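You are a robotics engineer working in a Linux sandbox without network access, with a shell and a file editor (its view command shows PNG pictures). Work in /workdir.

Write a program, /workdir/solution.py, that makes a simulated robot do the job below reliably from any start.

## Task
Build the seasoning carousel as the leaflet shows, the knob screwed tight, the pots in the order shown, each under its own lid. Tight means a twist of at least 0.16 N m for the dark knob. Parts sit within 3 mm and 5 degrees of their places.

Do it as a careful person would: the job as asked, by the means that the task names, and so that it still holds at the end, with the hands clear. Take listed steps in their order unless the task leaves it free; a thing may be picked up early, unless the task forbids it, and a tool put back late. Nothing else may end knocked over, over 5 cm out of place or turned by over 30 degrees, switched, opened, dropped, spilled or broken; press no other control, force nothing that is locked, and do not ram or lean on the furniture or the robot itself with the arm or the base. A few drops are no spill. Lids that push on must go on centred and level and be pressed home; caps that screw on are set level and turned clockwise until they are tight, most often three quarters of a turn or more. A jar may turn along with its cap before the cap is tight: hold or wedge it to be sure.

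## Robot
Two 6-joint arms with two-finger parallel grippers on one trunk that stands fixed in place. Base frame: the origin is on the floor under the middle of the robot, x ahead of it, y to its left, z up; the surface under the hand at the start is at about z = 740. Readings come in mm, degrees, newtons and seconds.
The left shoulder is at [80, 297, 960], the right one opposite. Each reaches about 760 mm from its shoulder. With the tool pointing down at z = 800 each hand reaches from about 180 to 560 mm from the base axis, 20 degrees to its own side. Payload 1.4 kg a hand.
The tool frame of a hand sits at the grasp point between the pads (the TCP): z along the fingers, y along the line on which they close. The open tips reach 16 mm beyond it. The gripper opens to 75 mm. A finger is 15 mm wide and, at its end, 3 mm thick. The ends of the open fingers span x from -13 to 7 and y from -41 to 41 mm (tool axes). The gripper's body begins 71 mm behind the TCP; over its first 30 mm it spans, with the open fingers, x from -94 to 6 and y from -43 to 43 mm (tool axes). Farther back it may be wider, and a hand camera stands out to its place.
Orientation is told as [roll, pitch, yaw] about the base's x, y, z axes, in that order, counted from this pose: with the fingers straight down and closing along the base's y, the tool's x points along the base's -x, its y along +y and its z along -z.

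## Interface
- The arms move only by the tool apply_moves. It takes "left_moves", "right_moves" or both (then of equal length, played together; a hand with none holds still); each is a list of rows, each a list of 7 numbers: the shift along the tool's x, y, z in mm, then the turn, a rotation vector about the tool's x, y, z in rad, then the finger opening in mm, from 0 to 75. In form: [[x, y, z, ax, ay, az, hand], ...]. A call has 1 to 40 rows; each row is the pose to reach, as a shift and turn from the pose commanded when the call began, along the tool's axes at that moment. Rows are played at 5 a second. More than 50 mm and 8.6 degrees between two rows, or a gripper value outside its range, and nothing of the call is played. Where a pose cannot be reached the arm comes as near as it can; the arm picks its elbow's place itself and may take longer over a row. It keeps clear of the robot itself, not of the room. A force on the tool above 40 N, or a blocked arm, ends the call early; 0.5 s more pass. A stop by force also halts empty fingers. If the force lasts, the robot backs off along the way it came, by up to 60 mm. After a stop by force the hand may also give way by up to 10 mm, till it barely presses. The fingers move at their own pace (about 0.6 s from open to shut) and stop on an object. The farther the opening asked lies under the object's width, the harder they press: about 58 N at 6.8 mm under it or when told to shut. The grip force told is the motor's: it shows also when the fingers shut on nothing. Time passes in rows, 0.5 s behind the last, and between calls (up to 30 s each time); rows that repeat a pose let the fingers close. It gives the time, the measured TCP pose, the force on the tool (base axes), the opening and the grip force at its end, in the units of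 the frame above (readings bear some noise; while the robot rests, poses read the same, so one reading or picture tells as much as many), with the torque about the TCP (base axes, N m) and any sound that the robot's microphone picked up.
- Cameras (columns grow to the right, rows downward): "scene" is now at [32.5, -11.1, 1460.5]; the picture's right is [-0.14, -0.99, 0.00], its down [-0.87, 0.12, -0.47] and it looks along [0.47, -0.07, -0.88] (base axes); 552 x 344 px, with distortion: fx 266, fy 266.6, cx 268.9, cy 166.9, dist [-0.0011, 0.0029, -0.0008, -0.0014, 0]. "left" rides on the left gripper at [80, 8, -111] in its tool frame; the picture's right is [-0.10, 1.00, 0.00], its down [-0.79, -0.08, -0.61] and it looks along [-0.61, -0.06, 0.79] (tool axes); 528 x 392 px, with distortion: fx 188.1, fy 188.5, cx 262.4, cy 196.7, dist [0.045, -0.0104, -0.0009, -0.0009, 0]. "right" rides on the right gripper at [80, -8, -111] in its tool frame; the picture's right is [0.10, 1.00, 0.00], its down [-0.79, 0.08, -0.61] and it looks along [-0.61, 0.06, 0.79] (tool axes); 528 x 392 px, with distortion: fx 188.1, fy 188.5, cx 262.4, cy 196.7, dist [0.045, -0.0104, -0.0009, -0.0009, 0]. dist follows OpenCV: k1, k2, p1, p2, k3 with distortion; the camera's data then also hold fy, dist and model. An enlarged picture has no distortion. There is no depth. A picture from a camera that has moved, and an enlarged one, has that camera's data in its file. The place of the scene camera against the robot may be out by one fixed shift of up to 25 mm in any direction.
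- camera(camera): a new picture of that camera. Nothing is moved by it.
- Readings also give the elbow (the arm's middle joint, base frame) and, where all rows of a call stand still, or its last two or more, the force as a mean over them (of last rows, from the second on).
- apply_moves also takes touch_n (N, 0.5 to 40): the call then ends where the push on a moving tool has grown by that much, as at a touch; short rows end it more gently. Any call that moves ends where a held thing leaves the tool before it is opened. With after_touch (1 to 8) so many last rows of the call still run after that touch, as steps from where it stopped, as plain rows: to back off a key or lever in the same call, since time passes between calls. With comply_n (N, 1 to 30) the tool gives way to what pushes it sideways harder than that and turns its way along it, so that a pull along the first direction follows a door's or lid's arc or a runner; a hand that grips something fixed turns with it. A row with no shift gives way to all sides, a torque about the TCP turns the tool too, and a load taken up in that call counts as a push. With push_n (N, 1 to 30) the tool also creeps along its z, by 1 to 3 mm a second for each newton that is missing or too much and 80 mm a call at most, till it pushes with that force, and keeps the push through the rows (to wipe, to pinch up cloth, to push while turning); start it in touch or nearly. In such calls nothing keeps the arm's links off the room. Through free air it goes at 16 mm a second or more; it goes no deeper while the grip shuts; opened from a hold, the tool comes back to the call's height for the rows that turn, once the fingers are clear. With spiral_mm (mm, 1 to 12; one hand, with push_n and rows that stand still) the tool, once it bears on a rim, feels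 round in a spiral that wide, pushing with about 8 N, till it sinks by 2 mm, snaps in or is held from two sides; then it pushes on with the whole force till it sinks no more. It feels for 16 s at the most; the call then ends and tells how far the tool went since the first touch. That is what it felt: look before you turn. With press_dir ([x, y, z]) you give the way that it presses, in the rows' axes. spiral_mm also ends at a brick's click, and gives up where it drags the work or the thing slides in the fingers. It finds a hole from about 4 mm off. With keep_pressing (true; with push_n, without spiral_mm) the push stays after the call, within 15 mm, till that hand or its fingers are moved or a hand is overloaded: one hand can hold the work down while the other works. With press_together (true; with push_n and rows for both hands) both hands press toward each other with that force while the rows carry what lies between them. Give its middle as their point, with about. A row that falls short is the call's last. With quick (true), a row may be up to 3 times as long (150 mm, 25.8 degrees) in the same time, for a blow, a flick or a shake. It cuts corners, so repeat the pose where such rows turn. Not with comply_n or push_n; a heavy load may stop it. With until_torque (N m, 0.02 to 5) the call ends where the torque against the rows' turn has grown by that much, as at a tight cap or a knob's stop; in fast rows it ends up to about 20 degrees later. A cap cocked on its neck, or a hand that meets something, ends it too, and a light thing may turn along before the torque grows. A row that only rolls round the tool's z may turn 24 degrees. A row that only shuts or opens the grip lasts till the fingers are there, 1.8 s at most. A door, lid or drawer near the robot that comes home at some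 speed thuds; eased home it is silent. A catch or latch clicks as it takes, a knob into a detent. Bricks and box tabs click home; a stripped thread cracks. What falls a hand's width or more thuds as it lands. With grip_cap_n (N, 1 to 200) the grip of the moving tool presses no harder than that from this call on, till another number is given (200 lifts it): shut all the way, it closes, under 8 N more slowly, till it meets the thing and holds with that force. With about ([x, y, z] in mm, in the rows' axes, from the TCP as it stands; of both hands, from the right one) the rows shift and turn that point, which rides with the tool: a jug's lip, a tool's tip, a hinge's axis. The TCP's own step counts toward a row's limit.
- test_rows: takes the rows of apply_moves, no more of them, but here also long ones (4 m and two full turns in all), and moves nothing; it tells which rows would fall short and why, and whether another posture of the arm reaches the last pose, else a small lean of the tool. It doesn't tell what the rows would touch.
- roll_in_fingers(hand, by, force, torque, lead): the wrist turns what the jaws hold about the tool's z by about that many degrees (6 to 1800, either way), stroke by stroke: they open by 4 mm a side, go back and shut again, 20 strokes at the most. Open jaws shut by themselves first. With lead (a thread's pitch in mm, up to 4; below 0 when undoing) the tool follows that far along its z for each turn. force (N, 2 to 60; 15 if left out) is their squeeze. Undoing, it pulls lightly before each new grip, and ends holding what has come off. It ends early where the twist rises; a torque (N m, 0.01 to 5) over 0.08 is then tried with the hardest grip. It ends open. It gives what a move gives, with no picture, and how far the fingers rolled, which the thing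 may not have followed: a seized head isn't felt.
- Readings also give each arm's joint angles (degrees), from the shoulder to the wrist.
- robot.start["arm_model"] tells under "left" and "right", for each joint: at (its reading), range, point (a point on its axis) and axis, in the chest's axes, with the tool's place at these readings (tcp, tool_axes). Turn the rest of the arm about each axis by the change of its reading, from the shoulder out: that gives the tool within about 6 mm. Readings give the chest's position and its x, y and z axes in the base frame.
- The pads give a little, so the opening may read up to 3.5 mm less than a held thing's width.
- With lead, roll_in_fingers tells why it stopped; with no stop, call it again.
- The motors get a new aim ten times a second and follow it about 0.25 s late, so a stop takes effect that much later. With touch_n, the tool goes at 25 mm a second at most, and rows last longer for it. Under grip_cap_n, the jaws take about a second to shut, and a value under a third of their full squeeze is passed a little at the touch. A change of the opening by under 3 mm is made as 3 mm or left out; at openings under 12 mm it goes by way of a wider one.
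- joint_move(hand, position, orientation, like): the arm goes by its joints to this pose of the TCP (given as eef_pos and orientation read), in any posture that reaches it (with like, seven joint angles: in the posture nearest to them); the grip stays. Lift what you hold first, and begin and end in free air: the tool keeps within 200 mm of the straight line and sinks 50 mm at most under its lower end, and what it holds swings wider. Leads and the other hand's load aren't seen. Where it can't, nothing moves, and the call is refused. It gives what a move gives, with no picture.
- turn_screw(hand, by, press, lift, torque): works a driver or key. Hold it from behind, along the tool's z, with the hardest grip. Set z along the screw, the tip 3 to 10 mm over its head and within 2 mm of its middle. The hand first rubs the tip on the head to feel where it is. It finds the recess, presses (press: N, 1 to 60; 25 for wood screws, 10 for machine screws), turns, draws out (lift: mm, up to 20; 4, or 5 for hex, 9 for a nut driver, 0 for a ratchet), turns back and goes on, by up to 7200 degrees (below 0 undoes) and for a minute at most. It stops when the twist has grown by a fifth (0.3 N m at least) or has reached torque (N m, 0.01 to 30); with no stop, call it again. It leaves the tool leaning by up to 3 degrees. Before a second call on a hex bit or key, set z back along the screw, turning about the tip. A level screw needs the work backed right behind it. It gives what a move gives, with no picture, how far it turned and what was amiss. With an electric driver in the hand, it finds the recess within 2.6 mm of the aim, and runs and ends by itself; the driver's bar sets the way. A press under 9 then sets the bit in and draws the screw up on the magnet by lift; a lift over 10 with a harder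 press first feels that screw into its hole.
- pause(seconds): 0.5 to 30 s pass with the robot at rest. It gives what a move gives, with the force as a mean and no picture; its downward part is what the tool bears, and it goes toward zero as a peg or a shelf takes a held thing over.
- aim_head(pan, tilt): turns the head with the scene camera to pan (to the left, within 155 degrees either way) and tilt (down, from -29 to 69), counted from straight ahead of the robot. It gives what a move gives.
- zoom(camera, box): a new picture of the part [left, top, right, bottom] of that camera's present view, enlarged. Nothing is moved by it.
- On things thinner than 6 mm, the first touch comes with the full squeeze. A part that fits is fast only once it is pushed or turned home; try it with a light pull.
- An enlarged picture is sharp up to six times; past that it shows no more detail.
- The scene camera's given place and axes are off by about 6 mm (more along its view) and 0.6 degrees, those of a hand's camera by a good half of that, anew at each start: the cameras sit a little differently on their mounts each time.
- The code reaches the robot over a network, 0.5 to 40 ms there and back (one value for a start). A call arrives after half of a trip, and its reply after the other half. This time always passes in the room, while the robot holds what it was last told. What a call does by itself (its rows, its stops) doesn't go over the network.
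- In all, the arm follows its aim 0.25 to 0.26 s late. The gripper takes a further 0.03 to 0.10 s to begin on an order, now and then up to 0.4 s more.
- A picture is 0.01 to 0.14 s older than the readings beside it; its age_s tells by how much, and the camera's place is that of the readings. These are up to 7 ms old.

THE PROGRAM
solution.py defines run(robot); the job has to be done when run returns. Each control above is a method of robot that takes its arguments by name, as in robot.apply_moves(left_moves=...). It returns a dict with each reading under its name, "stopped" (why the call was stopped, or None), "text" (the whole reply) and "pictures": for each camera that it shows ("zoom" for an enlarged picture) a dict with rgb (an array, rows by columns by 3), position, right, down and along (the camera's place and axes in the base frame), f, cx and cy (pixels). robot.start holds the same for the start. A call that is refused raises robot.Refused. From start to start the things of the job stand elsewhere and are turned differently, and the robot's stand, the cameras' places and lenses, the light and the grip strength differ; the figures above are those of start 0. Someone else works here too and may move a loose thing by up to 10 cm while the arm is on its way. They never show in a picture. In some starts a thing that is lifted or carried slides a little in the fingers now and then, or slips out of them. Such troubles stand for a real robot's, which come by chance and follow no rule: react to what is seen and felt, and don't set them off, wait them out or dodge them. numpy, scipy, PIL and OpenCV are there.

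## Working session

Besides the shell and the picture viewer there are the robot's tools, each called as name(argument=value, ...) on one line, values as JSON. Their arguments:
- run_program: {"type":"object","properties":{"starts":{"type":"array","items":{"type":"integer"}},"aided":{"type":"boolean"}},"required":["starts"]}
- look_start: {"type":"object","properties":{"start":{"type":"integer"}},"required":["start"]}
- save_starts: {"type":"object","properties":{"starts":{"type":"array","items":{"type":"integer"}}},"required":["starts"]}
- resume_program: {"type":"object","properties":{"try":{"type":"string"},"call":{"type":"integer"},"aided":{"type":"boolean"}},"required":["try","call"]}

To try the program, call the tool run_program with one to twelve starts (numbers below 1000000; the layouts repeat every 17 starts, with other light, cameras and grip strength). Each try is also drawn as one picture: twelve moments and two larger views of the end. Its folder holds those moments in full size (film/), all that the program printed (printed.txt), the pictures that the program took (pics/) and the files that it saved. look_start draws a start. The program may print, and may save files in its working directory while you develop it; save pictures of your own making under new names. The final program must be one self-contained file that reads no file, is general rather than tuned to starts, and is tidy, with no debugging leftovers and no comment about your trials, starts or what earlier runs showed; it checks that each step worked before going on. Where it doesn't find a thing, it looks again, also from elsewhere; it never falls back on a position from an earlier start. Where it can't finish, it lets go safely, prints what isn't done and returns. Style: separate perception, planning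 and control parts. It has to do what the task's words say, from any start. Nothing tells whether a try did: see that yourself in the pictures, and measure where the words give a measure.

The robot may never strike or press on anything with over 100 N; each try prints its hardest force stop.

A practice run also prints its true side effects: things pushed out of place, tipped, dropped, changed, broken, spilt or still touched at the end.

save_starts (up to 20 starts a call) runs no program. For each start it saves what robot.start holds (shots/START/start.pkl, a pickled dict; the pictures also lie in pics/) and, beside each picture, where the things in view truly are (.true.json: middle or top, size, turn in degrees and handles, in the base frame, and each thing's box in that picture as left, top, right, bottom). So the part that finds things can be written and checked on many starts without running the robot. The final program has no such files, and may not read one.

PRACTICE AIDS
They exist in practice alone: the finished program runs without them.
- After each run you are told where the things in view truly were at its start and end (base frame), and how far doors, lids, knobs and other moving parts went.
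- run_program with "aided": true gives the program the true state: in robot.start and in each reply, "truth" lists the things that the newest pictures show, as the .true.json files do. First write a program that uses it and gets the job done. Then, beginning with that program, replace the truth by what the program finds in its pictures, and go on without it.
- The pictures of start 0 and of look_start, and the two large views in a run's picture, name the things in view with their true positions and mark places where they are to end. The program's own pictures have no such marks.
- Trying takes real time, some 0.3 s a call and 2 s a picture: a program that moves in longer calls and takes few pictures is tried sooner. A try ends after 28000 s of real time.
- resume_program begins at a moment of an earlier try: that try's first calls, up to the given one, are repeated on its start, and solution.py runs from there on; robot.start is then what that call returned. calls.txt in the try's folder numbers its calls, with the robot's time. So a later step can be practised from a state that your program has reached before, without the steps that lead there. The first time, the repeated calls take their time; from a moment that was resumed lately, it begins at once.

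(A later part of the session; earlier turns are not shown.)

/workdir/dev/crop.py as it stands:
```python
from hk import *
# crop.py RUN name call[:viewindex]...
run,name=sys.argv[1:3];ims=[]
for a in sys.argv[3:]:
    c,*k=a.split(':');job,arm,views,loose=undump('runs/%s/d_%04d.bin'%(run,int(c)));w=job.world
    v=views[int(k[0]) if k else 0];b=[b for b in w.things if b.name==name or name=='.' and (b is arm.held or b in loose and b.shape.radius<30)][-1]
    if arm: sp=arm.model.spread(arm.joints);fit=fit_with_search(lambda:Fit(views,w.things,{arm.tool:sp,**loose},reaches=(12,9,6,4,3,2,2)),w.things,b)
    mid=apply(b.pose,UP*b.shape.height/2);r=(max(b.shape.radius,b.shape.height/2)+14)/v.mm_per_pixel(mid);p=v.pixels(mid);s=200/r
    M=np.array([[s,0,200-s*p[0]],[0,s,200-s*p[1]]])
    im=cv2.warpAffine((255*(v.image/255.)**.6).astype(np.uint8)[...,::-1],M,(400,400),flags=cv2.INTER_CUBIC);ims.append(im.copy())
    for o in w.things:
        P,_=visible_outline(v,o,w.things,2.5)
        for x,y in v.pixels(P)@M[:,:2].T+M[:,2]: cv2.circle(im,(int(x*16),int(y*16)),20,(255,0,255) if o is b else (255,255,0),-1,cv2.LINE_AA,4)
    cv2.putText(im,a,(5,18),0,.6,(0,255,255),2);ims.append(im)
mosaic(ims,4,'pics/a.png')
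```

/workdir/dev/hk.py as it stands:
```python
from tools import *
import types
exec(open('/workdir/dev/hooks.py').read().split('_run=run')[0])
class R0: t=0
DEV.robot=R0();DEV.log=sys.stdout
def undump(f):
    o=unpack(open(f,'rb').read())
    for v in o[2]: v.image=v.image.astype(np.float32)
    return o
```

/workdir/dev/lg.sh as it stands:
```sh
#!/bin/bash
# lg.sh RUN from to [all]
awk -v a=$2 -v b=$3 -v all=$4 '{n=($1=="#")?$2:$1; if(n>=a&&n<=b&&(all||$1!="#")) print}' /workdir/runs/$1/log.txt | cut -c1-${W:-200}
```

run_program(starts=[126,116,114,86,101,100,74,68,70,71,72,73])

```text
start 126: the program ran to its end; ended at 1150 s after 783 calls; force stops 0; side effects: none; picture: runs/039_start126/film.png
truly, at the start (base frame, mm): brass bush middle [272.0, -105.0, 766.0], turned 92.0 degrees; ball cage middle [699.0, 86.0, 752.0], turned 174.0 degrees; steel ball middle [610.0, 205.0, 750.0], turned -132.0 degrees; steel ball middle [481.0, 216.0, 750.0], turned -163.0 degrees; steel ball middle [646.0, -255.0, 750.0], turned -178.0 degrees; steel ball middle [305.0, 173.0, 750.0], turned 164.0 degrees; steel ball middle [303.0, 32.0, 750.0], turned 149.0 degrees; steel ball middle [403.0, -65.0, 750.0], turned 153.0 degrees; steel ball middle [353.0, 235.0, 750.0], turned 60.0 degrees; steel ball middle [332.0, 81.0, 750.0], turned -8.0 degrees; gold platter middle [639.0, -432.0, 756.0], turned 172.0 degrees; red pot middle [550.0, -615.0, 761.0], turned 52.0 degrees; red lid middle [638.0, -58.0, 754.0], turned -36.0 degrees; green pot middle [319.0, -169.0, 761.0], turned 36.0 degrees; green lid middle [733.0, -142.0, 754.0], turned -71.0 degrees; blue pot middle [382.0, -338.0, 761.0], turned -54.0 degrees
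truly, at the end (base frame, mm): ball cage middle [506.0, -200.0, 768.0], turned 148.0 degrees; steel ball middle [474.0, -249.0, 762.0], turned 140.0 degrees; steel ball middle [449.0, -213.0, 762.0], turned 111.0 degrees; gold platter middle [505.0, -200.0, 788.0], turned 172.0 degrees; red pot middle [546.0, -253.0, 799.0], turned 69.0 degrees; red lid middle [546.0, -254.0, 827.0], turned -47.0 degrees; green pot middle [558.0, -161.0, 799.0], turned 10.0 degrees; green lid middle [559.0, -160.0, 827.0], turned -101.0 degrees; blue pot middle [465.0, -148.0, 799.0], turned -16.0 degrees; blue lid middle [466.0, -149.0, 827.0], turned 67.0 degrees; yellow pot middle [454.0, -240.0, 799.0], turned -107.0 degrees; yellow lid middle [454.0, -240.0, 827.0], turned 24.0 degrees; dark knob middle [505.0, -200.0, 824.0], turned 73.0 degrees
The carousel is built.
calls 783 pics 291 cpu 175

start 116: the program ran to its end; ended at 1037 s after 702 calls; force stops 0; side effects: none; picture: runs/039_start116/film.png
truly, at the start (base frame, mm): brass bush middle [689.0, -75.0, 766.0], turned -156.0 degrees; ball cage middle [709.0, 55.0, 752.0], turned 172.0 degrees; steel ball middle [408.0, 42.0, 750.0], turned -104.0 degrees; steel ball middle [347.0, -41.0, 750.0], turned 172.0 degrees; steel ball middle [336.0, -152.0, 750.0], turned 45.0 degrees; steel ball middle [368.0, 170.0, 750.0], turned -51.0 degrees; steel ball middle [604.0, 239.0, 750.0], turned 151.0 degrees; steel ball middle [576.0, 38.0, 750.0], turned 131.0 degrees; steel ball middle [481.0, 371.0, 750.0], turned 37.0 degrees; steel ball middle [558.0, 117.0, 750.0], turned 5.0 degrees; gold platter middle [685.0, -250.0, 756.0], turned -90.0 degrees; red pot middle [289.0, -224.0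, 761.0], turned -83.0 degrees; red lid middle [512.0, -230.0, 754.0], turned -165.0 degrees; green pot middle [459.0, -429.0, 761.0], turned -31.0 degrees; green lid middle [385.0, -550.0, 754.0], turned -16.0 degrees; blue pot middle [260.0, -342.0, 761.0], turned -31.0 degrees
truly, at the end (base frame, mm): brass bush middle [505.0, -101.0, 778.0], turned -154.0 degrees; ball cage middle [505.0, -101.0, 768.0], turned 174.0 degrees; steel ball middle [468.0, -57.0, 762.0], turned -118.0 degrees; steel ball middle [460.0, -138.0, 762.0], turned 158.0 degrees; steel ball middle [447.0, -96.0, 762.0], turned -62.0 degrees; steel ball middle [562.0, -106.0, 762.0], turned 53.0 degrees; steel ball middle [542.0, -146.0, 762.0], turned 127.0 degrees; steel ball middle [510.0, -44.0, 762.0], turned -8.0 degrees; steel ball middle [550.0, -65.0, 762.0], turned -19.0 degrees; gold platter middle [506.0, -101.0, 788.0], turned -94.0 degrees; red pot middle [549.0, -151.0, 799.0], turned -149.0 degrees; red lid middle [550.0, -151.0, 827.0], turned 142.0 degrees; green pot middle [556.0, -57.0, 799.0], turned 3.0 degrees; green lid middle [557.0, -57.0, 827.0], turned 42.0 degrees; blue pot middle [464.0, -51.0, 799.0], turned 100.0 degrees; blue lid middle [465.0, -51.0, 827.0], turned -44.0 degrees
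The carousel is built.
calls 702 pics 251 cpu 152

start 114: the program ran to its end; ended at 1135 s after 769 calls; force stops 0; side effects: none; picture: runs/039_start114/film.png
truly, at the start (base frame, mm): brass bush middle [478.0, 130.0, 766.0], turned -51.0 degrees; ball cage middle [700.0, 163.0, 752.0], turned -77.0 degrees; steel ball middle [461.0, 453.0, 750.0], turned -35.0 degrees; steel ball middle [542.0, 313.0, 750.0], turned -151.0 degrees; steel ball middle [547.0, 153.0, 750.0], turned 105.0 degrees; steel ball middle [419.0, -132.0, 750.0], turned -17.0 degrees; steel ball middle [632.0, 282.0, 750.0], turned 159.0 degrees; steel ball middle [553.0, 471.0, 750.0], turned -49.0 degrees; steel ball middle [373.0, 143.0, 750.0], turned 11.0 degrees; steel ball middle [584.0, 286.0, 750.0], turned -90.0 degrees; gold platter middle [688.0, -144.0, 756.0], turned -90.0 degrees; red pot middle [396.0, -287.0, 761.0], turned 170.0 degrees; red lid middle [689.0, -395.0, 754.0], turned 61.0 degrees; green pot middle [300.0, -33.0, 761.0], turned 64.0 degrees; green lid middle [254.0, -341.0, 754.0], turned 14.0 degrees; blue pot middle [293.0, -199.0, 761.0], turned -86.0 degrees
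truly, at the end (base frame, mm): brass bush middle [505.0, -1.0, 778.0], turned -62.0 degrees; gold platter middle [506.0, 0.0, 788.0], turned -92.0 degrees; red pot middle [551.0, -48.0, 799.0], turned -144.0 degrees; red lid middle [551.0, -47.0, 827.0], turned 98.0 degrees; green pot middle [554.0, 46.0, 799.0], turned 87.0 degrees; green lid middle [554.0, 47.0, 827.0], turned 75.0 degrees; blue pot middle [460.0, 48.0, 799.0], turned -109.0 degrees; blue lid middle [459.0, 48.0, 827.0], turned -46.0 degrees; yellow pot middle [457.0, -45.0, 799.0], turned -160.0 degrees; yellow lid middle [458.0, -44.0, 827.0], turned -63.0 degrees; dark knob middle [505.0, 0.0, 824.0], turned 73.0 degrees
The carousel is built.
calls 769 pics 264 cpu 165

start 86: the program ran to its end; ended at 1156 s after 748 calls; force stops 0; side effects: none; picture: runs/039_start86/film.png
truly, at the start (base frame, mm): brass bush middle [489.0, 136.0, 766.0], turned 113.0 degrees; ball cage middle [674.0, 194.0, 752.0], turned -92.0 degrees; steel ball middle [373.0, 156.0, 750.0], turned -81.0 degrees; steel ball middle [343.0, 293.0, 750.0], turned -86.0 degrees; steel ball middle [424.0, 152.0, 750.0], turned -87.0 degrees; steel ball middle [341.0, 96.0, 750.0], turned -18.0 degrees; steel ball middle [419.0, 112.0, 750.0], turned 52.0 degrees; steel ball middle [374.0, 35.0, 750.0], turned 83.0 degrees; steel ball middle [488.0, 469.0, 750.0], turned 171.0 degrees; gold platter middle [685.0, -150.0, 756.0], turned -90.0 degrees; red pot middle [311.0, -58.0, 761.0], turned -131.0 degrees; red lid middle [697.0, 29.0, 754.0], turned -44.0 degrees; green pot middle [421.0, -132.0, 761.0], turned -13.0 degrees; green lid middle [518.0, -315.0, 754.0], turned 170.0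 degrees; blue pot middle [450.0, -266.0, 761.0], turned -4.0 degrees; blue lid middle [497.0, -173.0, 754.0], turned -151.0 degrees
truly, at the end (base frame, mm): gold platter middle [505.0, 0.0, 788.0], turned -104.0 degrees; red pot middle [540.0, -57.0, 799.0], turned -158.0 degrees; red lid middle [541.0, -56.0, 827.0], turned -36.0 degrees; green pot middle [563.0, 35.0, 799.0], turned -20.0 degrees; green lid middle [563.0, 35.0, 827.0], turned -171.0 degrees; blue pot middle [472.0, 57.0, 799.0], turned 29.0 degrees; blue lid middle [472.0, 58.0, 827.0], turned -122.0 degrees; yellow pot middle [450.0, -33.0, 799.0], turned 14.0 degrees; yellow lid middle [451.0, -33.0, 827.0], turned 34.0 degrees; dark knob middle [505.0, 0.0, 824.0], turned -107.0 degrees
The carousel is built.
calls 748 pics 272 cpu 173

start 101: the program ran to its end; ended at 1041 s after 730 calls; force stops 0; side effects: none; picture: runs/039_start101/film.png
truly, at the start (base frame, mm): brass bush middle [276.0, 605.0, 766.0], turned -66.0 degrees; ball cage middle [705.0, 424.0, 752.0], turned 96.0 degrees; steel ball middle [332.0, 281.0, 750.0], turned 57.0 degrees; steel ball middle [558.0, 407.0, 750.0], turned -16.0 degrees; steel ball middle [358.0, 339.0, 750.0], turned 70.0 degrees; steel ball middle [486.0, 347.0, 750.0], turned 14.0 degrees; steel ball middle [337.0, 131.0, 750.0], turned 154.0 degrees; steel ball middle [778.0, 243.0, 750.0], turned -45.0 degrees; steel ball middle [386.0, 158.0, 750.0], turned 179.0 degrees; gold platter middle [691.0, 67.0, 756.0], turned -91.0 degrees; red pot middle [322.0, -153.0, 761.0], turned -121.0 degrees; red lid middle [635.0, -97.0, 754.0], turned 32.0 degrees; green pot middle [389.0, 22.0, 761.0], turned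 -4.0 degrees; green lid middle [672.0, 231.0, 754.0], turned -165.0 degrees; blue pot middle [519.0, -188.0, 761.0], turned 94.0 degrees; blue lid middle [481.0, 44.0, 754.0], turned 1.0 degrees
truly, at the end (base frame, mm): gold platter middle [506.0, 199.0, 788.0], turned -91.0 degrees; red pot middle [552.0, 151.0, 799.0], turned -84.0 degrees; red lid middle [552.0, 151.0, 827.0], turned 38.0 degrees; green pot middle [554.0, 245.0, 799.0], turned 28.0 degrees; green lid middle [555.0, 245.0, 827.0], turned -144.0 degrees; blue pot middle [460.0, 247.0, 799.0], turned 134.0 degrees; blue lid middle [461.0, 246.0, 827.0], turned 20.0 degrees; yellow pot middle [459.0, 154.0, 799.0], turned -37.0 degrees; yellow lid middle [459.0, 155.0, 827.0], turned 144.0 degrees; dark knob middle [505.0, 200.0, 824.0], turned -125.0 degrees; ball rack middle [465.0, 485.0, 745.0], turned -90.0 degrees
The carousel is built.
calls 730 pics 271 cpu 163

start 100: the program ran to its end; ended at 1055 s after 726 calls; force stops 0; side effects: none; picture: runs/039_start100/film.png
truly, at the start (base frame, mm): brass bush middle [459.0, -52.0, 766.0], turned 163.0 degrees; ball cage middle [700.0, 311.0, 752.0], turned 15.0 degrees; steel ball middle [330.0, 358.0, 750.0], turned -156.0 degrees; steel ball middle [499.0, 553.0, 750.0], turned 1.0 degrees; steel ball middle [325.0, 17.0, 750.0], turned -84.0 degrees; steel ball middle [378.0, 203.0, 750.0], turned 0.0 degrees; steel ball middle [271.0, 302.0, 750.0], turned 30.0 degrees; steel ball middle [620.0, 460.0, 750.0], turned -29.0 degrees; steel ball middle [364.0, 153.0, 750.0], turned 75.0 degrees; steel ball middle [390.0, -24.0, 750.0], turned 43.0 degrees; gold platter middle [685.0, -50.0, 756.0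], turned -90.0 degrees; red pot middle [324.0, -374.0, 761.0], turned 4.0 degrees; red lid middle [640.0, 114.0, 754.0], turned 96.0 degrees; green pot middle [521.0, -54.0, 761.0], turned 101.0 degrees; green lid middle [486.0, -239.0, 754.0], turned -173.0 degrees; blue pot middle [323.0, -156.0, 761.0], turned -4.0 degrees
truly, at the end (base frame, mm): gold platter middle [505.0, 100.0, 788.0], turned -90.0 degrees; red pot middle [552.0, 53.0, 799.0], turned 100.0 degrees; red lid middle [553.0, 52.0, 827.0], turned 84.0 degrees; green pot middle [553.0, 147.0, 799.0], turned 97.0 degrees; green lid middle [552.0, 147.0, 827.0], turned -143.0 degrees; blue pot middle [460.0, 146.0, 799.0], turned 30.0 degrees; blue lid middle [459.0, 147.0, 827.0], turned 178.0 degrees; yellow pot middle [459.0, 54.0, 799.0], turned 55.0 degrees; yellow lid middle [460.0, 54.0, 827.0], turned -142.0 degrees; dark knob middle [505.0, 100.0, 824.0], turned -151.0 degrees
The carousel is built.
calls 726 pics 270 cpu 162

start 74: the program ran to its end; ended at 1093 s after 742 calls; force stops 0; side effects: none; picture: runs/039_start74/film.png
truly, at the start (base frame, mm): brass bush middle [346.0, -181.0, 766.0], turned 19.0 degrees; ball cage middle [674.0, -15.0, 752.0], turned -96.0 degrees; steel ball middle [733.0, 113.0, 750.0], turned 116.0 degrees; steel ball middle [450.0, -79.0, 750.0], turned 95.0 degrees; steel ball middle [559.0, 111.0, 750.0], turned -56.0 degrees; steel ball middle [313.0, 34.0, 750.0], turned 12.0 degrees; steel ball middle [561.0, 36.0, 750.0], turned 28.0 degrees; steel ball middle [519.0, 215.0, 750.0], turned 62.0 degrees; steel ball middle [570.0, 159.0, 750.0], turned 9.0 degrees; steel ball middle [534.0, -49.0, 750.0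], turned -152.0 degrees; gold platter middle [687.0, -335.0, 756.0], turned -90.0 degrees; red pot middle [244.0, -589.0, 761.0], turned -101.0 degrees; red lid middle [484.0, -660.0, 754.0], turned 2.0 degrees; green pot middle [307.0, -105.0, 761.0], turned 6.0 degrees; green lid middle [352.0, -279.0, 754.0], turned 37.0 degrees; blue pot middle [273.0, -469.0, 761.0], turned -163.0 degrees
truly, at the end (base frame, mm): ball cage middle [505.0, -200.0, 768.0], turned -129.0 degrees; steel ball middle [563.0, -195.0, 762.0], turned 80.0 degrees; steel ball middle [499.0, -143.0, 762.0], turned 101.0 degrees; gold platter middle [506.0, -200.0, 788.0], turned -98.0 degrees; red pot middle [546.0, -252.0, 799.0], turned -68.0 degrees; red lid middle [547.0, -253.0, 827.0], turned 38.0 degrees; green pot middle [559.0, -160.0, 799.0], turned -41.0 degrees; green lid middle [560.0, -159.0, 827.0], turned 33.0 degrees; blue pot middle [467.0, -148.0, 799.0], turned -63.0 degrees; blue lid middle [468.0, -148.0, 827.0], turned -162.0 degrees; yellow pot middle [454.0, -239.0, 799.0], turned 108.0 degrees; yellow lid middle [455.0, -239.0, 827.0], turned -126.0 degrees; dark knob middle [505.0, -200.0, 824.0], turned 54.0 degrees
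The carousel is built.
calls 742 pics 265 cpu 162

start 68: the program ran to its end; ended at 1121 s after 772 calls; force stops 0; side effects: none; picture: runs/039_start68/film.png
truly, at the start (base frame, mm): brass bush middle [649.0, 313.0, 766.0], turned 97.0 degrees; ball cage middle [687.0, 116.0, 752.0], turned -175.0 degrees; steel ball middle [270.0, 158.0, 750.0], turned -161.0 degrees; steel ball middle [683.0, 376.0, 750.0], turned -155.0 degrees; steel ball middle [584.0, 346.0, 750.0], turned 148.0 degrees; steel ball middle [468.0, 199.0, 750.0], turned 146.0 degrees; steel ball middle [268.0, 98.0, 750.0], turned 15.0 degrees; steel ball middle [355.0, 279.0, 750.0], turned -37.0 degrees; steel ball middle [706.0, 235.0, 750.0], turned -61.0 degrees; steel ball middle [369.0, 353.0, 750.0], turned 160.0 degrees; gold platter middle [690.0, -117.0, 756.0], turned -91.0 degrees; red pot middle [680.0, -305.0, 761.0], turned 14.0 degrees; red lid middle [328.0, 87.0, 754.0], turned -171.0 degrees; green pot middle [346.0, -323.0, 761.0], turned 180.0 degrees; green lid middle [296.0, -18.0, 754.0], turned -50.0 degrees; blue pot middle [414.0, -396.0, 761.0], turned 59.0 degrees
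truly, at the end (base frame, mm): gold platter middle [506.0, 51.0, 788.0], turned -92.0 degrees; red pot middle [552.0, 3.0, 799.0], turned 53.0 degrees; red lid middle [552.0, 3.0, 827.0], turned 159.0 degrees; green pot middle [555.0, 96.0, 799.0], turned 169.0 degrees; green lid middle [555.0, 96.0, 827.0], turned -10.0 degrees; blue pot middle [461.0, 98.0, 799.0], turned 119.0 degrees; blue lid middle [461.0, 98.0, 827.0], turned 10.0 degrees; yellow pot middle [458.0, 6.0, 799.0], turned -77.0 degrees; yellow lid middle [459.0, 7.0, 827.0], turned -126.0 degrees; dark knob middle [505.0, 50.0, 824.0], turned 121.0 degrees
The carousel is built.
calls 772 pics 271 cpu 165

start 70: the program ran to its end; ended at 1193 s after 816 calls; force stops 0; side effects: none; picture: runs/039_start70/film.png
truly, at the start (base frame, mm): brass bush middle [392.0, 20.0, 766.0], turned 109.0 degrees; ball cage middle [687.0, 155.0, 752.0], turned 18.0 degrees; steel ball middle [352.0, 83.0, 750.0], turned -128.0 degrees; steel ball middle [358.0, 231.0, 750.0], turned -20.0 degrees; steel ball middle [457.0, 107.0, 750.0], turned 94.0 degrees; steel ball middle [548.0, 117.0, 750.0], turned 70.0 degrees; steel ball middle [401.0, 229.0, 750.0], turned 18.0 degrees; steel ball middle [449.0, 415.0, 750.0], turned 44.0 degrees; steel ball middle [481.0, 348.0, 750.0], turned 88.0 degrees; steel ball middle [614.0, 295.0, 750.0], turned -29.0 degrees; gold platter middle [740.0, -167.0, 756.0], turned -89.0 degrees; red pot middle [600.0, -344.0, 761.0], turned -26.0 degrees; red lid middle [425.0, -205.0, 754.0], turned 74.0 degrees; green pot middle [698.0, -484.0, 761.0], turned 169.0 degrees; green lid middle [546.0, -542.0, 754.0], turned -152.0 degrees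; blue pot middle [340.0, -307.0, 761.0], turned 3.0 degrees
truly, at the end (base frame, mm): brass bush middle [555.0, -50.0, 778.0], turned 92.0 degrees; gold platter middle [556.0, -50.0, 788.0], turned -91.0 degrees; red pot middle [601.0, -99.0, 799.0], turned 23.0 degrees; red lid middle [600.0, -99.0, 827.0], turned 83.0 degrees; green pot middle [604.0, -4.0, 799.0], turned -143.0 degrees; green lid middle [604.0, -4.0, 827.0], turned -92.0 degrees; blue pot middle [511.0, -2.0, 799.0], turned 3.0 degrees; blue lid middle [511.0, -2.0, 827.0], turned -25.0 degrees; yellow pot middle [508.0, -95.0, 799.0], turned 175.0 degrees; yellow lid middle [508.0, -96.0, 827.0], turned 86.0 degrees; dark knob middle [555.0, -50.0, 824.0], turned -151.0 degrees
The carousel is built.
calls 816 pics 282 cpu 164

start 71: the program ran to its end; ended at 1036 s after 704 calls; force stops 0; side effects: none; picture: runs/039_start71/film.png
truly, at the start (base frame, mm): brass bush middle [634.0, 84.0, 766.0], turned 19.0 degrees; ball cage middle [685.0, -40.0, 752.0], turned 3.0 degrees; steel ball middle [403.0, 343.0, 750.0], turned -145.0 degrees; steel ball middle [605.0, 200.0, 750.0], turned -113.0 degrees; steel ball middle [357.0, 223.0, 750.0], turned 147.0 degrees; steel ball middle [702.0, 95.0, 750.0], turned 48.0 degrees; steel ball middle [305.0, 297.0, 750.0], turned -1.0 degrees; steel ball middle [421.0, 52.0, 750.0], turned -52.0 degrees; steel ball middle [550.0, 124.0, 750.0], turned -58.0 degrees; steel ball middle [473.0, 50.0, 750.0], turned 60.0 degrees; gold platter middle [685.0, -250.0, 756.0], turned -90.0 degrees; red pot middle [606.0, -408.0, 761.0], turned 88.0 degrees; red lid middle [334.0, -81.0, 754.0], turned -50.0 degrees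; green pot middle [538.0, -452.0, 761.0], turned -79.0 degrees; green lid middle [363.0, -302.0, 754.0], turned 14.0 degrees; blue pot middle [742.0, -451.0, 761.0], turned 55.0 degrees
truly, at the end (base frame, mm): brass bush middle [505.0, -100.0, 778.0], turned 0.0 degrees; gold platter middle [505.0, -100.0, 788.0], turned -90.0 degrees; red pot middle [553.0, -147.0, 799.0], turned 96.0 degrees; red lid middle [554.0, -146.0, 827.0], turned -72.0 degrees; green pot middle [553.0, -52.0, 799.0], turned -25.0 degrees; green lid middle [553.0, -52.0, 827.0], turned 3.0 degrees; blue pot middle [459.0, -54.0, 799.0], turned 106.0 degrees; blue lid middle [459.0, -53.0, 827.0], turned 141.0 degrees; yellow pot middle [459.0, -146.0, 799.0], turned 151.0 degrees; yellow lid middle [460.0, -145.0, 827.0], turned 150.0 degrees; dark knob middle [505.0, -100.0, 824.0], turned -61.0 degrees
The carousel is built.
calls 704 pics 266 cpu 155

start 72: the program ran to its end; ended at 1024 s after 702 calls; force stops 0; side effects: none; picture: runs/039_start72/film.png
truly, at the start (base frame, mm): brass bush middle [447.0, 481.0, 766.0], turned -116.0 degrees; ball cage middle [641.0, 279.0, 752.0], turned -122.0 degrees; steel ball middle [261.0, 205.0, 750.0], turned 121.0 degrees; steel ball middle [574.0, 414.0, 750.0], turned -59.0 degrees; steel ball middle [393.0, 276.0, 750.0], turned 5.0 degrees; steel ball middle [333.0, 395.0, 750.0], turned -112.0 degrees; steel ball middle [393.0, 203.0, 750.0], turned 105.0 degrees; steel ball middle [345.0, 115.0, 750.0], turned -136.0 degrees; steel ball middle [500.0, 208.0, 750.0], turned -110.0 degrees; gold platter middle [690.0, -98.0, 756.0], turned -90.0 degrees; red pot middle [510.0, -319.0,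 761.0], turned -143.0 degrees; red lid middle [235.0, -178.0, 754.0], turned 23.0 degrees; green pot middle [650.0, -252.0, 761.0], turned -162.0 degrees; green lid middle [459.0, -118.0, 754.0], turned 39.0 degrees; blue pot middle [374.0, -435.0, 761.0], turned -107.0 degrees; blue lid middle [355.0, -14.0, 754.0], turned 42.0 degrees
truly, at the end (base frame, mm): gold platter middle [505.0, 51.0, 788.0], turned -89.0 degrees; red pot middle [554.0, 6.0, 799.0], turned -108.0 degrees; red lid middle [554.0, 6.0, 827.0], turned -49.0 degrees; green pot middle [552.0, 99.0, 799.0], turned -121.0 degrees; green lid middle [552.0, 99.0, 827.0], turned 72.0 degrees; blue pot middle [458.0, 96.0, 799.0], turned -49.0 degrees; blue lid middle [459.0, 95.0, 827.0], turned 65.0 degrees; yellow pot middle [461.0, 3.0, 799.0], turned -100.0 degrees; yellow lid middle [461.0, 3.0, 827.0], turned -133.0 degrees; dark knob middle [505.0, 50.0, 824.0], turned 64.0 degrees
The carousel is built.
calls 702 pics 257 cpu 150

start 73: the program ran to its end; ended at 1110 s after 777 calls; force stops 0; side effects: none; picture: runs/039_start73/film.png
truly, at the start (base frame, mm): brass bush middle [301.0, -21.0, 766.0], turned -10.0 degrees; ball cage middle [673.0, 118.0, 752.0], turned -81.0 degrees; steel ball middle [521.0, 466.0, 750.0], turned -1.0 degrees; steel ball middle [269.0, 285.0, 750.0], turned 5.0 degrees; steel ball middle [546.0, 190.0, 750.0], turned -111.0 degrees; steel ball middle [416.0, 115.0, 750.0], turned 130.0 degrees; steel ball middle [481.0, 424.0, 750.0], turned 26.0 degrees; steel ball middle [669.0, 319.0, 750.0], turned 156.0 degrees; steel ball middle [353.0, -22.0, 750.0], turned 107.0 degrees; steel ball middle [282.0, 97.0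, 750.0], turned 78.0 degrees; gold platter middle [685.0, -150.0, 756.0], turned -90.0 degrees; red pot middle [578.0, -344.0, 761.0], turned -123.0 degrees; red lid middle [455.0, -212.0, 754.0], turned -168.0 degrees; green pot middle [490.0, 154.0, 761.0], turned -101.0 degrees; green lid middle [724.0, -305.0, 754.0], turned 10.0 degrees; blue pot middle [531.0, -172.0, 761.0], turned -122.0 degrees
truly, at the end (base frame, mm): gold platter middle [505.0, 1.0, 788.0], turned -87.0 degrees; red pot middle [554.0, -43.0, 799.0], turned -81.0 degrees; red lid middle [553.0, -42.0, 827.0], turned -149.0 degrees; green pot middle [550.0, 50.0, 799.0], turned -124.0 degrees; green lid middle [550.0, 51.0, 827.0], turned 53.0 degrees; blue pot middle [457.0, 46.0, 799.0], turned -98.0 degrees; blue lid middle [457.0, 47.0, 827.0], turned 151.0 degrees; yellow pot middle [461.0, -47.0, 799.0], turned -76.0 degrees; yellow lid middle [462.0, -47.0, 827.0], turned -62.0 degrees; dark knob middle [505.0, 0.0, 824.0], turned -53.0 degrees
The carousel is built.
calls 777 pics 285 cpu 175
```

```bash
cd /workdir; cat dev/sum.py; python dev/sum.py 039 | cut -c1-220
```

```text
import sys,glob,re
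for d in sorted(sum([glob.glob('/workdir/runs/%s*'%a) for a in sys.argv[1:]],[])):
    try: L=[l.rstrip() for l in open(d+'/log.txt') if not l.startswith('#')]
    except FileNotFoundError: continue
    print('==',d.split('/')[-1],L[-1][:11] if L else '',open(d+'/printed.txt').read().strip().replace('\n',' | ')[-200:])
    part=None;tries=0
    for l in L:
        t=l[12:]
        if t.startswith('MOVE'):
            part=' '.join(t.split(' cost')[0].split()[1:]);tries=0
            if float(t.split('cost ')[1].split()[0])>4: print('  ',l[:130])
        m=re.match(r'lower to (\S+): (\S+)',t)
        if m and float(m[2])>max(float(m[1]),0)+4: print('  ',l[:100],part)
        if t.startswith(('TROUBLE','stopped','Traceback','SOUND')) and 'stops so far' not in t: print('  ',l[:150],'<',part)
        if t.startswith('survey') and "'" in t.split('{')[0]: print('  ',l[:150].split('{')[0])
        if t.startswith('knob z'): print('  ',l,[x[12:].split()[4] for x in L if x[12:].startswith('stroke')][-3:],len([x for x in L if x[12:].startswith('stroke')]))
== 039_start100  726 1055.3 The carousel is built. | calls 726 pics 270 cpu 162
    292  424.0 SOUND ["right hand out of reach, approached as far as the arm can: row 1 (row 1: the arm can't take that pose from this posture; short by  < platter right
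    292  424.0 stopped None time_s: 424.0 < platter right
    471  758.5 knob z 1.2 2 ['inf', '0.34', '0.40'] 19
== 039_start101  730 1040.9 The carousel is built. | calls 730 pics 271 cpu 163
     86  127.4 TROUBLE the left camera doesn't show what it should < cage left
     97  132.3 survey, lost ['cage'] missing []
    264  371.6 MOVE ball 8 left cost 7.0 -32/43 -10/18 [770.59 242.38 740.  ] -> [448.97 176.88 751.88]
    483  773.9 knob z -0.1 2 ['0.39', '0.41', '0.47'] 18
== 039_start114  769 1134.7 The carousel is built. | calls 769 pics 264 cpu 165
    280  399.3 survey, lost ['yellow pot'] missing []
    280  399.3 MOVE knob right cost 5.6 40/54 60/54 [710.67   2.94 740.  ] -> [349.5  60.  740. ]
    525  848.5 knob z -0.6 2 ['0.38', '0.54', '0.48'] 25
== 039_start116  702 1036.4 The carousel is built. | calls 702 pics 251 cpu 152
    470  779.3 knob z 0.6 2 ['0.34', '0.43', '0.51'] 20
== 039_start126  783 1150.1 The carousel is built. | calls 783 pics 291 cpu 175
     76  117.3 MOVE cage left cost 9.3 -20/54 -50/54 [701.43  82.21 740.  ] -> [ 507.51 -203.61  756.83]
     79  127.4 TROUBLE the cage lies farther out than it seemed < cage left
     90  134.7 MOVE cage left cost 12.1 -20/57 -40/57 [701.46  82.21 740.  ] -> [ 507.53 -203.59  756.83]
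    405  584.4 lower to -2.0: 5.3 [-2.47 -1.35] [-1.2, 0.3, 5.6] knob right
    539  886.7 knob z 0.4 2 ['inf', '0.47', '0.51'] 18
== 039_start68  772 1120.5 The carousel is built. | calls 772 pics 271 cpu 165
    499  801.3 knob z -0.2 2 ['0.35', '0.59', '0.46'] 25
    605  925.8 lower to -2.0: 4.3 [-0.11 -0.61] [-1.6, -1.6, 2.6] yellow pot right
== 039_start70  816 1192.5 The carousel is built. | calls 816 pics 282 cpu 164
    175  265.8 TROUBLE the ball 8 isn't where it was < ball 1 left
    188  279.2 TROUBLE the ball 1 isn't where it was < ball 1 left
    271  403.9 MOVE ball 4 left cost 4.1 0/21 -50/15 [614.59 289.63 740.  ] -> [375.   0. 740.]
    318  475.4 MOVE platter right cost 5.4 30/57 29/57 [ 739.24 -173.01  740.  ] -> [554.66 -55.03 771.55]
    572  921.2 knob z -0.8 2 ['0.38', '0.45', '0.46'] 28
== 039_start71  704 1035.3 The carousel is built. | calls 704 pics 266 cpu 155
     55  102.5 lower to 12.0: 18.3 [0.32 0.32] [0.4, 0.6, 2.8] bush left
    449  760.0 knob z -0.2 2 ['0.49', '0.41', '0.50'] 19
    483  798.1 TROUBLE the red pot isn't where it was < red pot right
    494  802.8 survey, lost ['red pot'] missing []
== 039_start72  702 1024.2 The carousel is built. | calls 702 pics 257 cpu 150
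    456  738.4 knob z -0.8 2 ['0.37', '0.43', '0.47'] 20
== 039_start73  777 1109.2 The carousel is built. | calls 777 pics 285 cpu 175
    483  789.9 knob z -0.4 2 ['0.26', '0.42', '0.40'] 24
    559  878.6 lower to -2.0: 6.4 [5.12 4.31] [2.0, 0.4, 3.0] blue pot right
    605  926.2 TROUBLE the yellow pot isn't home < yellow pot right
== 039_start74  742 1093.0 The carousel is built. | calls 742 pics 265 cpu 162
     80  118.2 MOVE cage right cost 5.2 30/51 10/51 [679.36  -9.47 740.  ] -> [ 511.22 -194.86  756.67]
    267  394.7 MOVE ball 1 left cost 10.2 -52/43 -40/15 [737.78 118.44 740.  ] -> [330.  45. 740.]
    512  842.4 knob z -0.2 2 ['0.46', '0.46', '0.48'] 18
== 039_start86  748 1155.4 The carousel is built. | calls 748 pics 272 cpu 173
    464  809.2 knob z -0.0 2 ['0.43', '0.40', '0.47'] 22
    631 1019.2 lower to -2.0: 5.6 [ 3.12 -0.87] [4.9, -3.8, -1.1] red lid left
    676 1074.6 lower to -2.0: 5.7 [2.46 3.3 ] [9.9, 8.1, 0.4] blue lid right
    692 1096.6 lower to -2.0: 5.2 [4.52 2.26] [5.6, 3.9, 0.8] blue lid right
```

View /workdir/runs/039_start86/film.png

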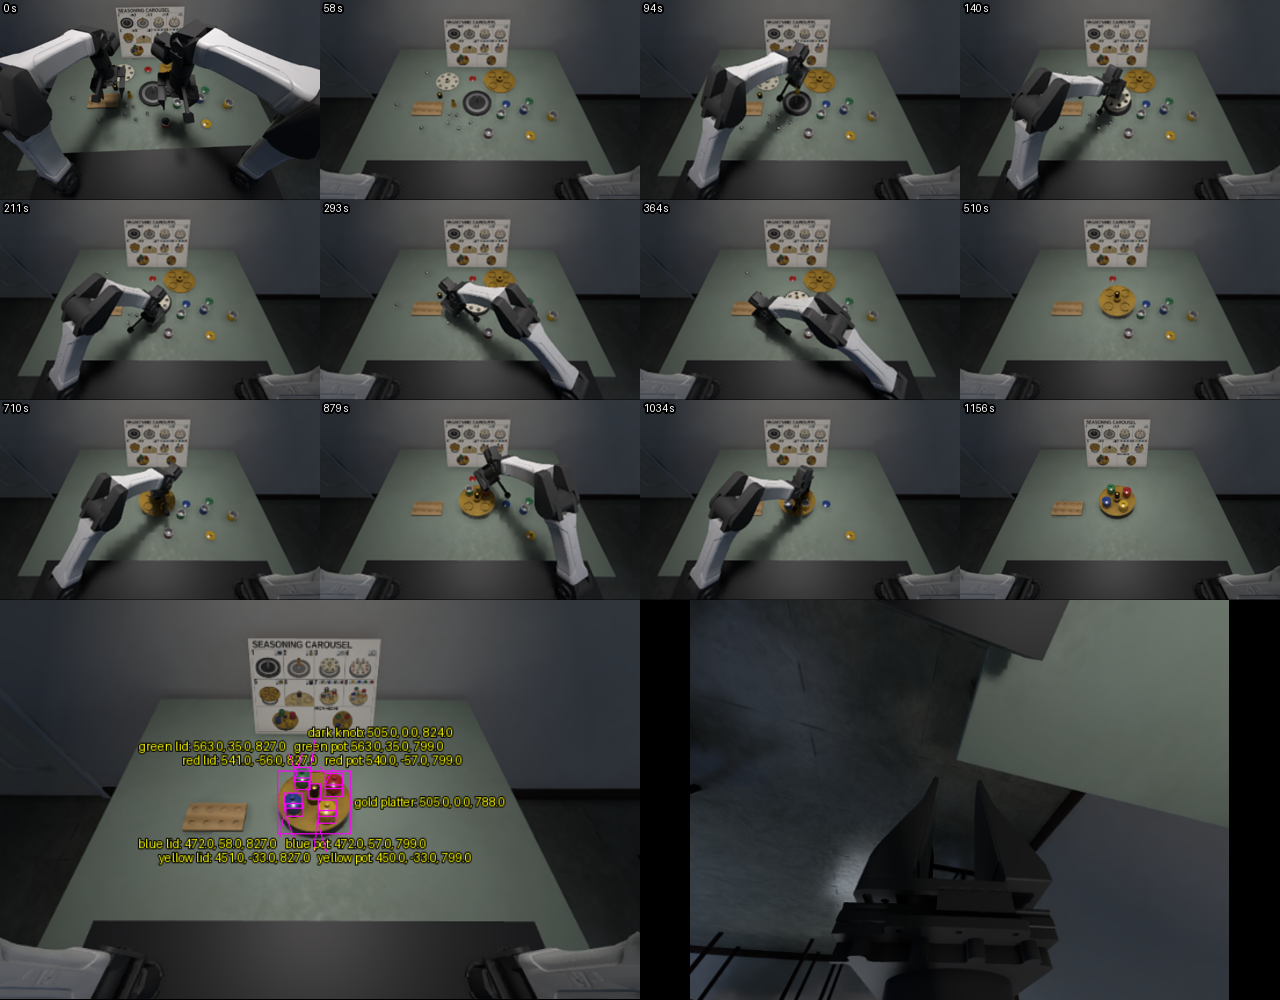

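```bash
cd /workdir; W=190 dev/lg.sh 039_start86 615 715 | grep -v " look "; echo; W=190 dev/lg.sh 039_start73 545 612 | grep -v " look "; echo;  W=190 dev/lg.sh 039_start70 168 205
```

```text
 615  999.6 grasp off [-0.48 -0.04 -2.32]
 616 1001.4 width 13.7 42.8 [ 0.95 -0.24 -1.38]
 619 1004.8 align 24 [ 0.88 -0.63  0.37] tilt 9.4
 624 1009.7 align 5 [-0.78  1.48 -4.39] tilt 8.8
 628 1013.0 align 5 [0.79 0.2  0.09] tilt 7.3
 629 1015.6 dipped [-0.45 -2.65  1.6 ] [-9.6, 10.0, 0.9]
 630 1017.2 forward [ 4.49 -1.11  7.19] [-7.1, 4.9, -1.3]
 631 1019.2 lower to -2.0: 5.6 [ 3.12 -0.87] [4.9, -3.8, -1.1]
 634 1021.2 align 24 [-2.92 -4.1  -1.09] tilt 8.4
 639 1025.7 searched red lid 0.53 0.44 3.4
 639 1025.7 slip 12 -> 14 of 31 [  3.66  -3.15   0.61 -10.59 -12.3   -0.01]
 639 1025.7 align 13 [ 0.68 -0.8  -1.53] tilt 8.2
 642 1028.1 align 5 [0.29 0.29 0.61] tilt 8.5
 643 1030.4 dipped [-0.56  1.58 -1.55] [-1.5, -0.2, 1.2]
 644 1031.9 forward [1.8  0.22 2.96] [-6.4, 5.2, -0.3]
 645 1033.9 lower to -2.0: 0.4 [3.01 2.53] [5.4, -3.2, -1.5]
 650 1037.4 searched red lid 0.52 0.47 2.0
 650 1037.4 slip 52 -> 53 of 39 [-0.74  0.83  0.14  0.46  0.79 -0.02]
 650 1037.4 seated red lid [1.4  0.67 0.27] tilt 1.2
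 650 1037.4 MOVE blue lid right cost 0.4 10/36 40/36 [ 499.8  -179.77  740.  ] -> [462.84  42.17 812.74]
 659 1054.3 grasp off [1.37 0.05 0.92]
 660 1055.4 width 13.7 38.2 [2.05 0.14 0.33]
 663 1059.0 align 24 [ 3.34 -0.85 -1.23] tilt 6.6
 668 1064.1 align 5 [-1.36 -0.76 -2.81] tilt 8.7
 673 1068.7 align 5 [ 0.06  0.04 -0.13] tilt 8.9
 674 1071.1 dipped [-1.64 -0.71 -2.02] [-2.5, -3.1, 1.2]
 675 1072.7 forward [ 0.8  -0.63  3.41] [-7.9, -6.5, -1.0]
 676 1074.6 lower to -2.0: 5.7 [2.46 3.3 ] [9.9, 8.1, 0.4]
 679 1077.4 align 24 [-5.98 -5.17  1.44] tilt 9.6
 684 1083.9 align 13 [-0.5  -0.14 -1.95] tilt 8.8
 689 1089.1 align 5 [-0.9  -0.59  1.6 ] tilt 8.6
 690 1092.3 dipped [-2.2  -1.45 -2.49] [-0.5, 0.1, 2.2]
 691 1094.4 forward [0.73 1.07 2.57] [-7.6, -6.0, -0.8]
 692 1096.6 lower to -2.0: 5.2 [4.52 2.26] [5.6, 3.9, 0.8]
 695 1099.6 align 24 [-8.12 -3.64 -0.47] tilt 9.2
 700 1105.8 align 13 [3.83 3.15 5.48] tilt 8.2
 703 1108.7 align 5 [-0.3  -0.01 -0.21] tilt 9.2
 704 1111.7 dipped [-0.56 -1.48  0.23] [6.5, 5.2, 1.2]
 705 1113.9 forward [1.51 0.62 3.07] [-6.8, -5.6, -1.6]
 706 1116.3 lower to -2.0: 0.9 [1.21 2.59] [10.5, 8.7, -0.5]
 711 1119.8 seated blue lid [ 0.07  1.32 -0.21] tilt 0.6
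 711 1119.8 MOVE yellow lid right cost 0.2 50/24 30/24 [ 307.24 -281.16  740.  ] -> [451.37 -40.35 813.23]

 545  863.5 width 45.2 51.3 [ 0.07 -0.41 -0.39]
 548  867.2 align 24 [ 2.69 -4.28 -1.29] tilt 0.7
 553  872.0 align 13 [-0.01 -0.66 -2.65] tilt 0.2
 558  876.5 align 5 [ 0.2  -0.62 -2.53] tilt 0.5
 559  878.6 lower to -2.0: 6.4 [5.12 4.31] [2.0, 0.4, 3.0]
 562  880.2 align 24 [-0.86 -0.55  0.32] tilt 0.3
 566  883.6 align 5 [-0.5  -0.27  0.45] tilt 0.1
 567  885.6 lower to -2.0: 0.9 [ 0.45 -0.25] [1.3, 2.0, 1.7]
 572  888.9 seated blue pot [-0.72  0.1   0.5 ] tilt 0.7
 572  888.9 MOVE yellow pot right cost 1.2 -10/48 30/48 [ 697.15 -441.29  740.  ] -> [467.08 -60.03 777.19]
 585  905.6 grasp off [ 0.21 -0.02  1.97]
 586  906.7 width 44.4 44.7 [-0.6  -0.29  1.29]
 589  911.5 align 24 [ 2.8  -0.53  0.29] tilt 0.2
 594  916.4 align 5 [ 1.03  1.45 -1.73] tilt 1.0
 599  920.8 align 5 [ 0.32 -0.15  1.92] tilt 0.8
 600  922.8 lower to -2.0: 2.1 [1.96 1.19] [0.8, -0.5, 2.6]
 605  926.2 seated yellow pot [-4.66 -2.9   1.68] tilt 1.8
 605  926.2 TROUBLE the yellow pot isn't home

 170  256.9 release at [ 0.65 -1.09  0.58]
 173  260.4 MOVE ball 1 left cost 0.2 0/15 -30/33 [481.89 343.05 740.  ] -> [567.37   1.24 751.61]
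 175  265.8 look 0.80 391 |  1.86 [-1.07 -0.36  1.51  0.06  0.    0.09] | ball 1 0.71 [ 0.35  0.46  0.   -0.    0.   -0.  ]
 175  265.8 TROUBLE the ball 8 isn't where it was
 186  269.9 loose
 186  269.9 survey, lost [] missing []
 186  269.9 MOVE ball 1 left cost 0.2 0/15 -30/33 [481.89 343.06 740.  ] -> [567.37   1.32 751.61]
 188  279.2 look 0.79 365 |  1.89 [-0.31  2.11  1.12 -0.06 -0.01 -0.25] | ball 1 0.29 [ 0.35 -0.32 -0.    0.    0.    0.  ]
 188  279.2 TROUBLE the ball 1 isn't where it was
 199  283.2 loose
 199  283.2 survey, lost [] missing []
 199  283.2 MOVE ball 1 left cost 0.2 0/15 -30/33 [481.88 343.   740.  ] -> [567.36   1.32 751.61]
 201  292.1 look 0.78 366 |  1.82 [-0.16  1.71  0.92 -0.08  0.02 -0.21] | ball 1 0.36 [ 0.67 -0.28 -0.    0.    0.    0.  ]
 204  295.1 look 0.78 360 |  1.46 [-0.05 -1.03  0.29  0.16 -0.05  0.14] | ball 1 0.47 [-0.28  0.84  0.   -0.   -0.   -0.  ]
```

```bash
cd /workdir; for n in 628 634 673 679 689 695 703 711; do grep "^ *$n .* look " runs/039_start86/log.txt | cut -c1-300; done; W=230 dev/lg.sh 039_start86 673 676 1;  W=230 dev/lg.sh 039_start86 689 692 1; python dev/crop.py 039_start86 'blue lid' 673:0 673:1 689:0 689:1 703:0 703:1
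```

```text
 628 1013.0 look 0.78 708 |  0.74 [ 0.22  0.31  0.27 -0.03  0.04  0.01] | red lid 0.79 [ 0.54 -0.03 -1.32 -0.49 -0.61  0.03] | red pot 0.79 [ 0.1  -0.08 -0.11  0.04  0.   -0.16] | platter 0.80 [ 0.16  0.04 -0.03  0.05 -0.   -0.16]
 634 1021.2 look 0.77 656 |  2.16 [ 0.59 -2.57  0.06  0.28  0.03  0.2 ] | red lid 0.70 [-1.54 -2.19 -0.52 -0.44 -0.41 -0.35] | red pot 0.77 [ 0.2   0.55 -0.18  0.04 -0.    0.82] | platter 0.74 [-0.29  0.   -0.09  0.04 -0.    0.82]
 673 1068.7 look 0.80 942 |  0.49 [-0.14 -0.11  0.15  0.04  0.02  0.02] | blue lid 0.84 [ 0.41 -0.14 -0.14 -0.05 -0.37 -0.04] | blue pot 0.80 [-0.06 -0.07  0.03 -0.02  0.01 -0.  ] | platter 0.80 [-0.   -0.02  0.02 -0.01 -0.   -0.  ]
 679 1077.4 look 0.80 1018 |  1.82 [ 0.53  1.8   0.58 -0.08  0.11 -0.19] | blue lid 0.89 [-0.64  1.64 -0.66 -0.22  0.59  0.21] | blue pot 0.78 [ 5.73 -0.32  0.15  0.05  0.04 -5.18] | platter 0.78 [-0.26 -0.44 -0.    0.03  0.04 -5.18]
 689 1089.1 look 0.79 977 |  1.62 [ 0.43  0.78 -0.12 -0.02  0.08 -0.07] | blue lid 0.87 [-0.49  0.7  -0.2  -0.   -0.25  0.07] | blue pot 0.74 [ 0.1  -0.06 -0.01 -0.02 -0.   -0.01] | platter 0.79 [ 0.   -0.04 -0.03 -0.   -0.01 -0.01]
 695 1099.6 look 0.79 1030 |  1.36 [ 0.56 -0.41  0.49  0.07  0.11  0.05] | blue lid 0.89 [-0.45 -0.52 -0.54 -0.09  0.36 -0.08] | blue pot 0.78 [ 7.42  0.16  0.13 -0.02  0.08 -6.  ] | platter 0.79 [ 0.2   0.65  0.11 -0.05  0.03 -6.  ]
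 703 1108.7 look 0.78 983 |  1.29 [ 0.61  0.1   0.28  0.03  0.06 -0.04] | blue lid 0.86 [-0.26  0.07 -0.58 -0.05  0.05  0.01] | blue pot 0.75 [-0.18 -0.18  0.09  0.04 -0.08 -0.07] | platter 0.75 [-0.11 -0.19  0.03  0.08 -0.02 -0.07]
 711 1119.8 look 0.76 914 |  1.22 [ 0.51  0.37  0.62  0.01  0.09 -0.02] | blue lid 0.91 [ 1.44  1.   -0.3   0.09  0.64 -0.63] | blue pot 0.69 [ 0.7  -0.09 -0.09  0.01  0.01 -0.63] | platter 0.73 [-0.22 -0.01 -0.12 -0.01 -0.01 -0.63]
 673 1068.7 look 0.80 942 |  0.49 [-0.14 -0.11  0.15  0.04  0.02  0.02] | blue lid 0.84 [ 0.41 -0.14 -0.14 -0.05 -0.37 -0.04] | blue pot 0.80 [-0.06 -0.07  0.03 -0.02  0.01 -0.  ] | platter 0.80 [-0.   -0.02  0.02 -0.01 -0.   -0. 
#   673 1068.7 watch base 0.78
 673 1068.7 align 5 [ 0.06  0.04 -0.13] tilt 8.9
#   674 1071.1 follow right 5 miss [-0.04 -0.16 -0.08 -0.18  0.14  0.31] sides [ 1.  1.  1. -1.  1.  1.] lead [ 0.08  0.69  0.45 -0.53  0.28  0.39] F [-2.5, -3.1, 1.2]
 674 1071.1 dipped [-1.64 -0.71 -2.02] [-2.5, -3.1, 1.2]
#   675 1072.7 follow right 5 miss [ 0.13 -0.1   0.37 -0.84  0.15  0.3 ] sides [-1.  1. -1.  1.  1.  1.] lead [-0.05  0.77 -0.4   0.11  0.29  0.38] F [-7.9, -6.5, -1.0]
 675 1072.7 forward [ 0.8  -0.63  3.41] [-7.9, -6.5, -1.0]
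#   676 1074.6 follow right 7 miss [ 0.01  0.7   0.13  0.33  0.2  -0.02] sides [ 1. -1.  1. -1.  1.  1.] lead [ 0.13 -0.72  0.66 -0.09  0.34  0.07] F [9.9, 8.1, 0.4]
 676 1074.6 lower to -2.0: 5.7 [2.46 3.3 ] [9.9, 8.1, 0.4]
 689 1089.1 look 0.79 977 |  1.62 [ 0.43  0.78 -0.12 -0.02  0.08 -0.07] | blue lid 0.87 [-0.49  0.7  -0.2  -0.   -0.25  0.07] | blue pot 0.74 [ 0.1  -0.06 -0.01 -0.02 -0.   -0.01] | platter 0.79 [ 0.   -0.04 -0.03 -0.   -0.01 -0.0
#   689 1089.1 watch base 0.77
 689 1089.1 align 5 [-0.9  -0.59  1.6 ] tilt 8.6
#   690 1092.3 follow right 8 miss [-0.11  0.37 -1.22  0.55 -0.07  0.03] sides [-1.  1.  1. -1. -1. -1.] lead [-0.16  1.23 -0.16 -0.12 -0.69 -0.33] F [-0.5, 0.1, 2.2]
 690 1092.3 dipped [-2.2  -1.45 -2.49] [-0.5, 0.1, 2.2]
#   691 1094.4 follow right 8 miss [-0.12 -0.33  0.6  -0.76 -0.09  0.01] sides [-1.    1.   -1.    1.   -1.   -0.93] lead [-0.17  0.54 -0.13 -0.04 -0.7  -0.36] F [-7.6, -6.0, -0.8]
 691 1094.4 forward [0.73 1.07 2.57] [-7.6, -6.0, -0.8]
#   692 1096.6 follow right 8 miss [ 0.05  0.36  0.61  0.04 -0.02 -0.03] sides [-1. -1.  1. -1.  1.  1.] lead [-0.1  -0.94  1.21 -0.7   0.12  0.24] F [5.6, 3.9, 0.8]
 692 1096.6 lower to -2.0: 5.2 [4.52 2.26] [5.6, 3.9, 0.8]
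```

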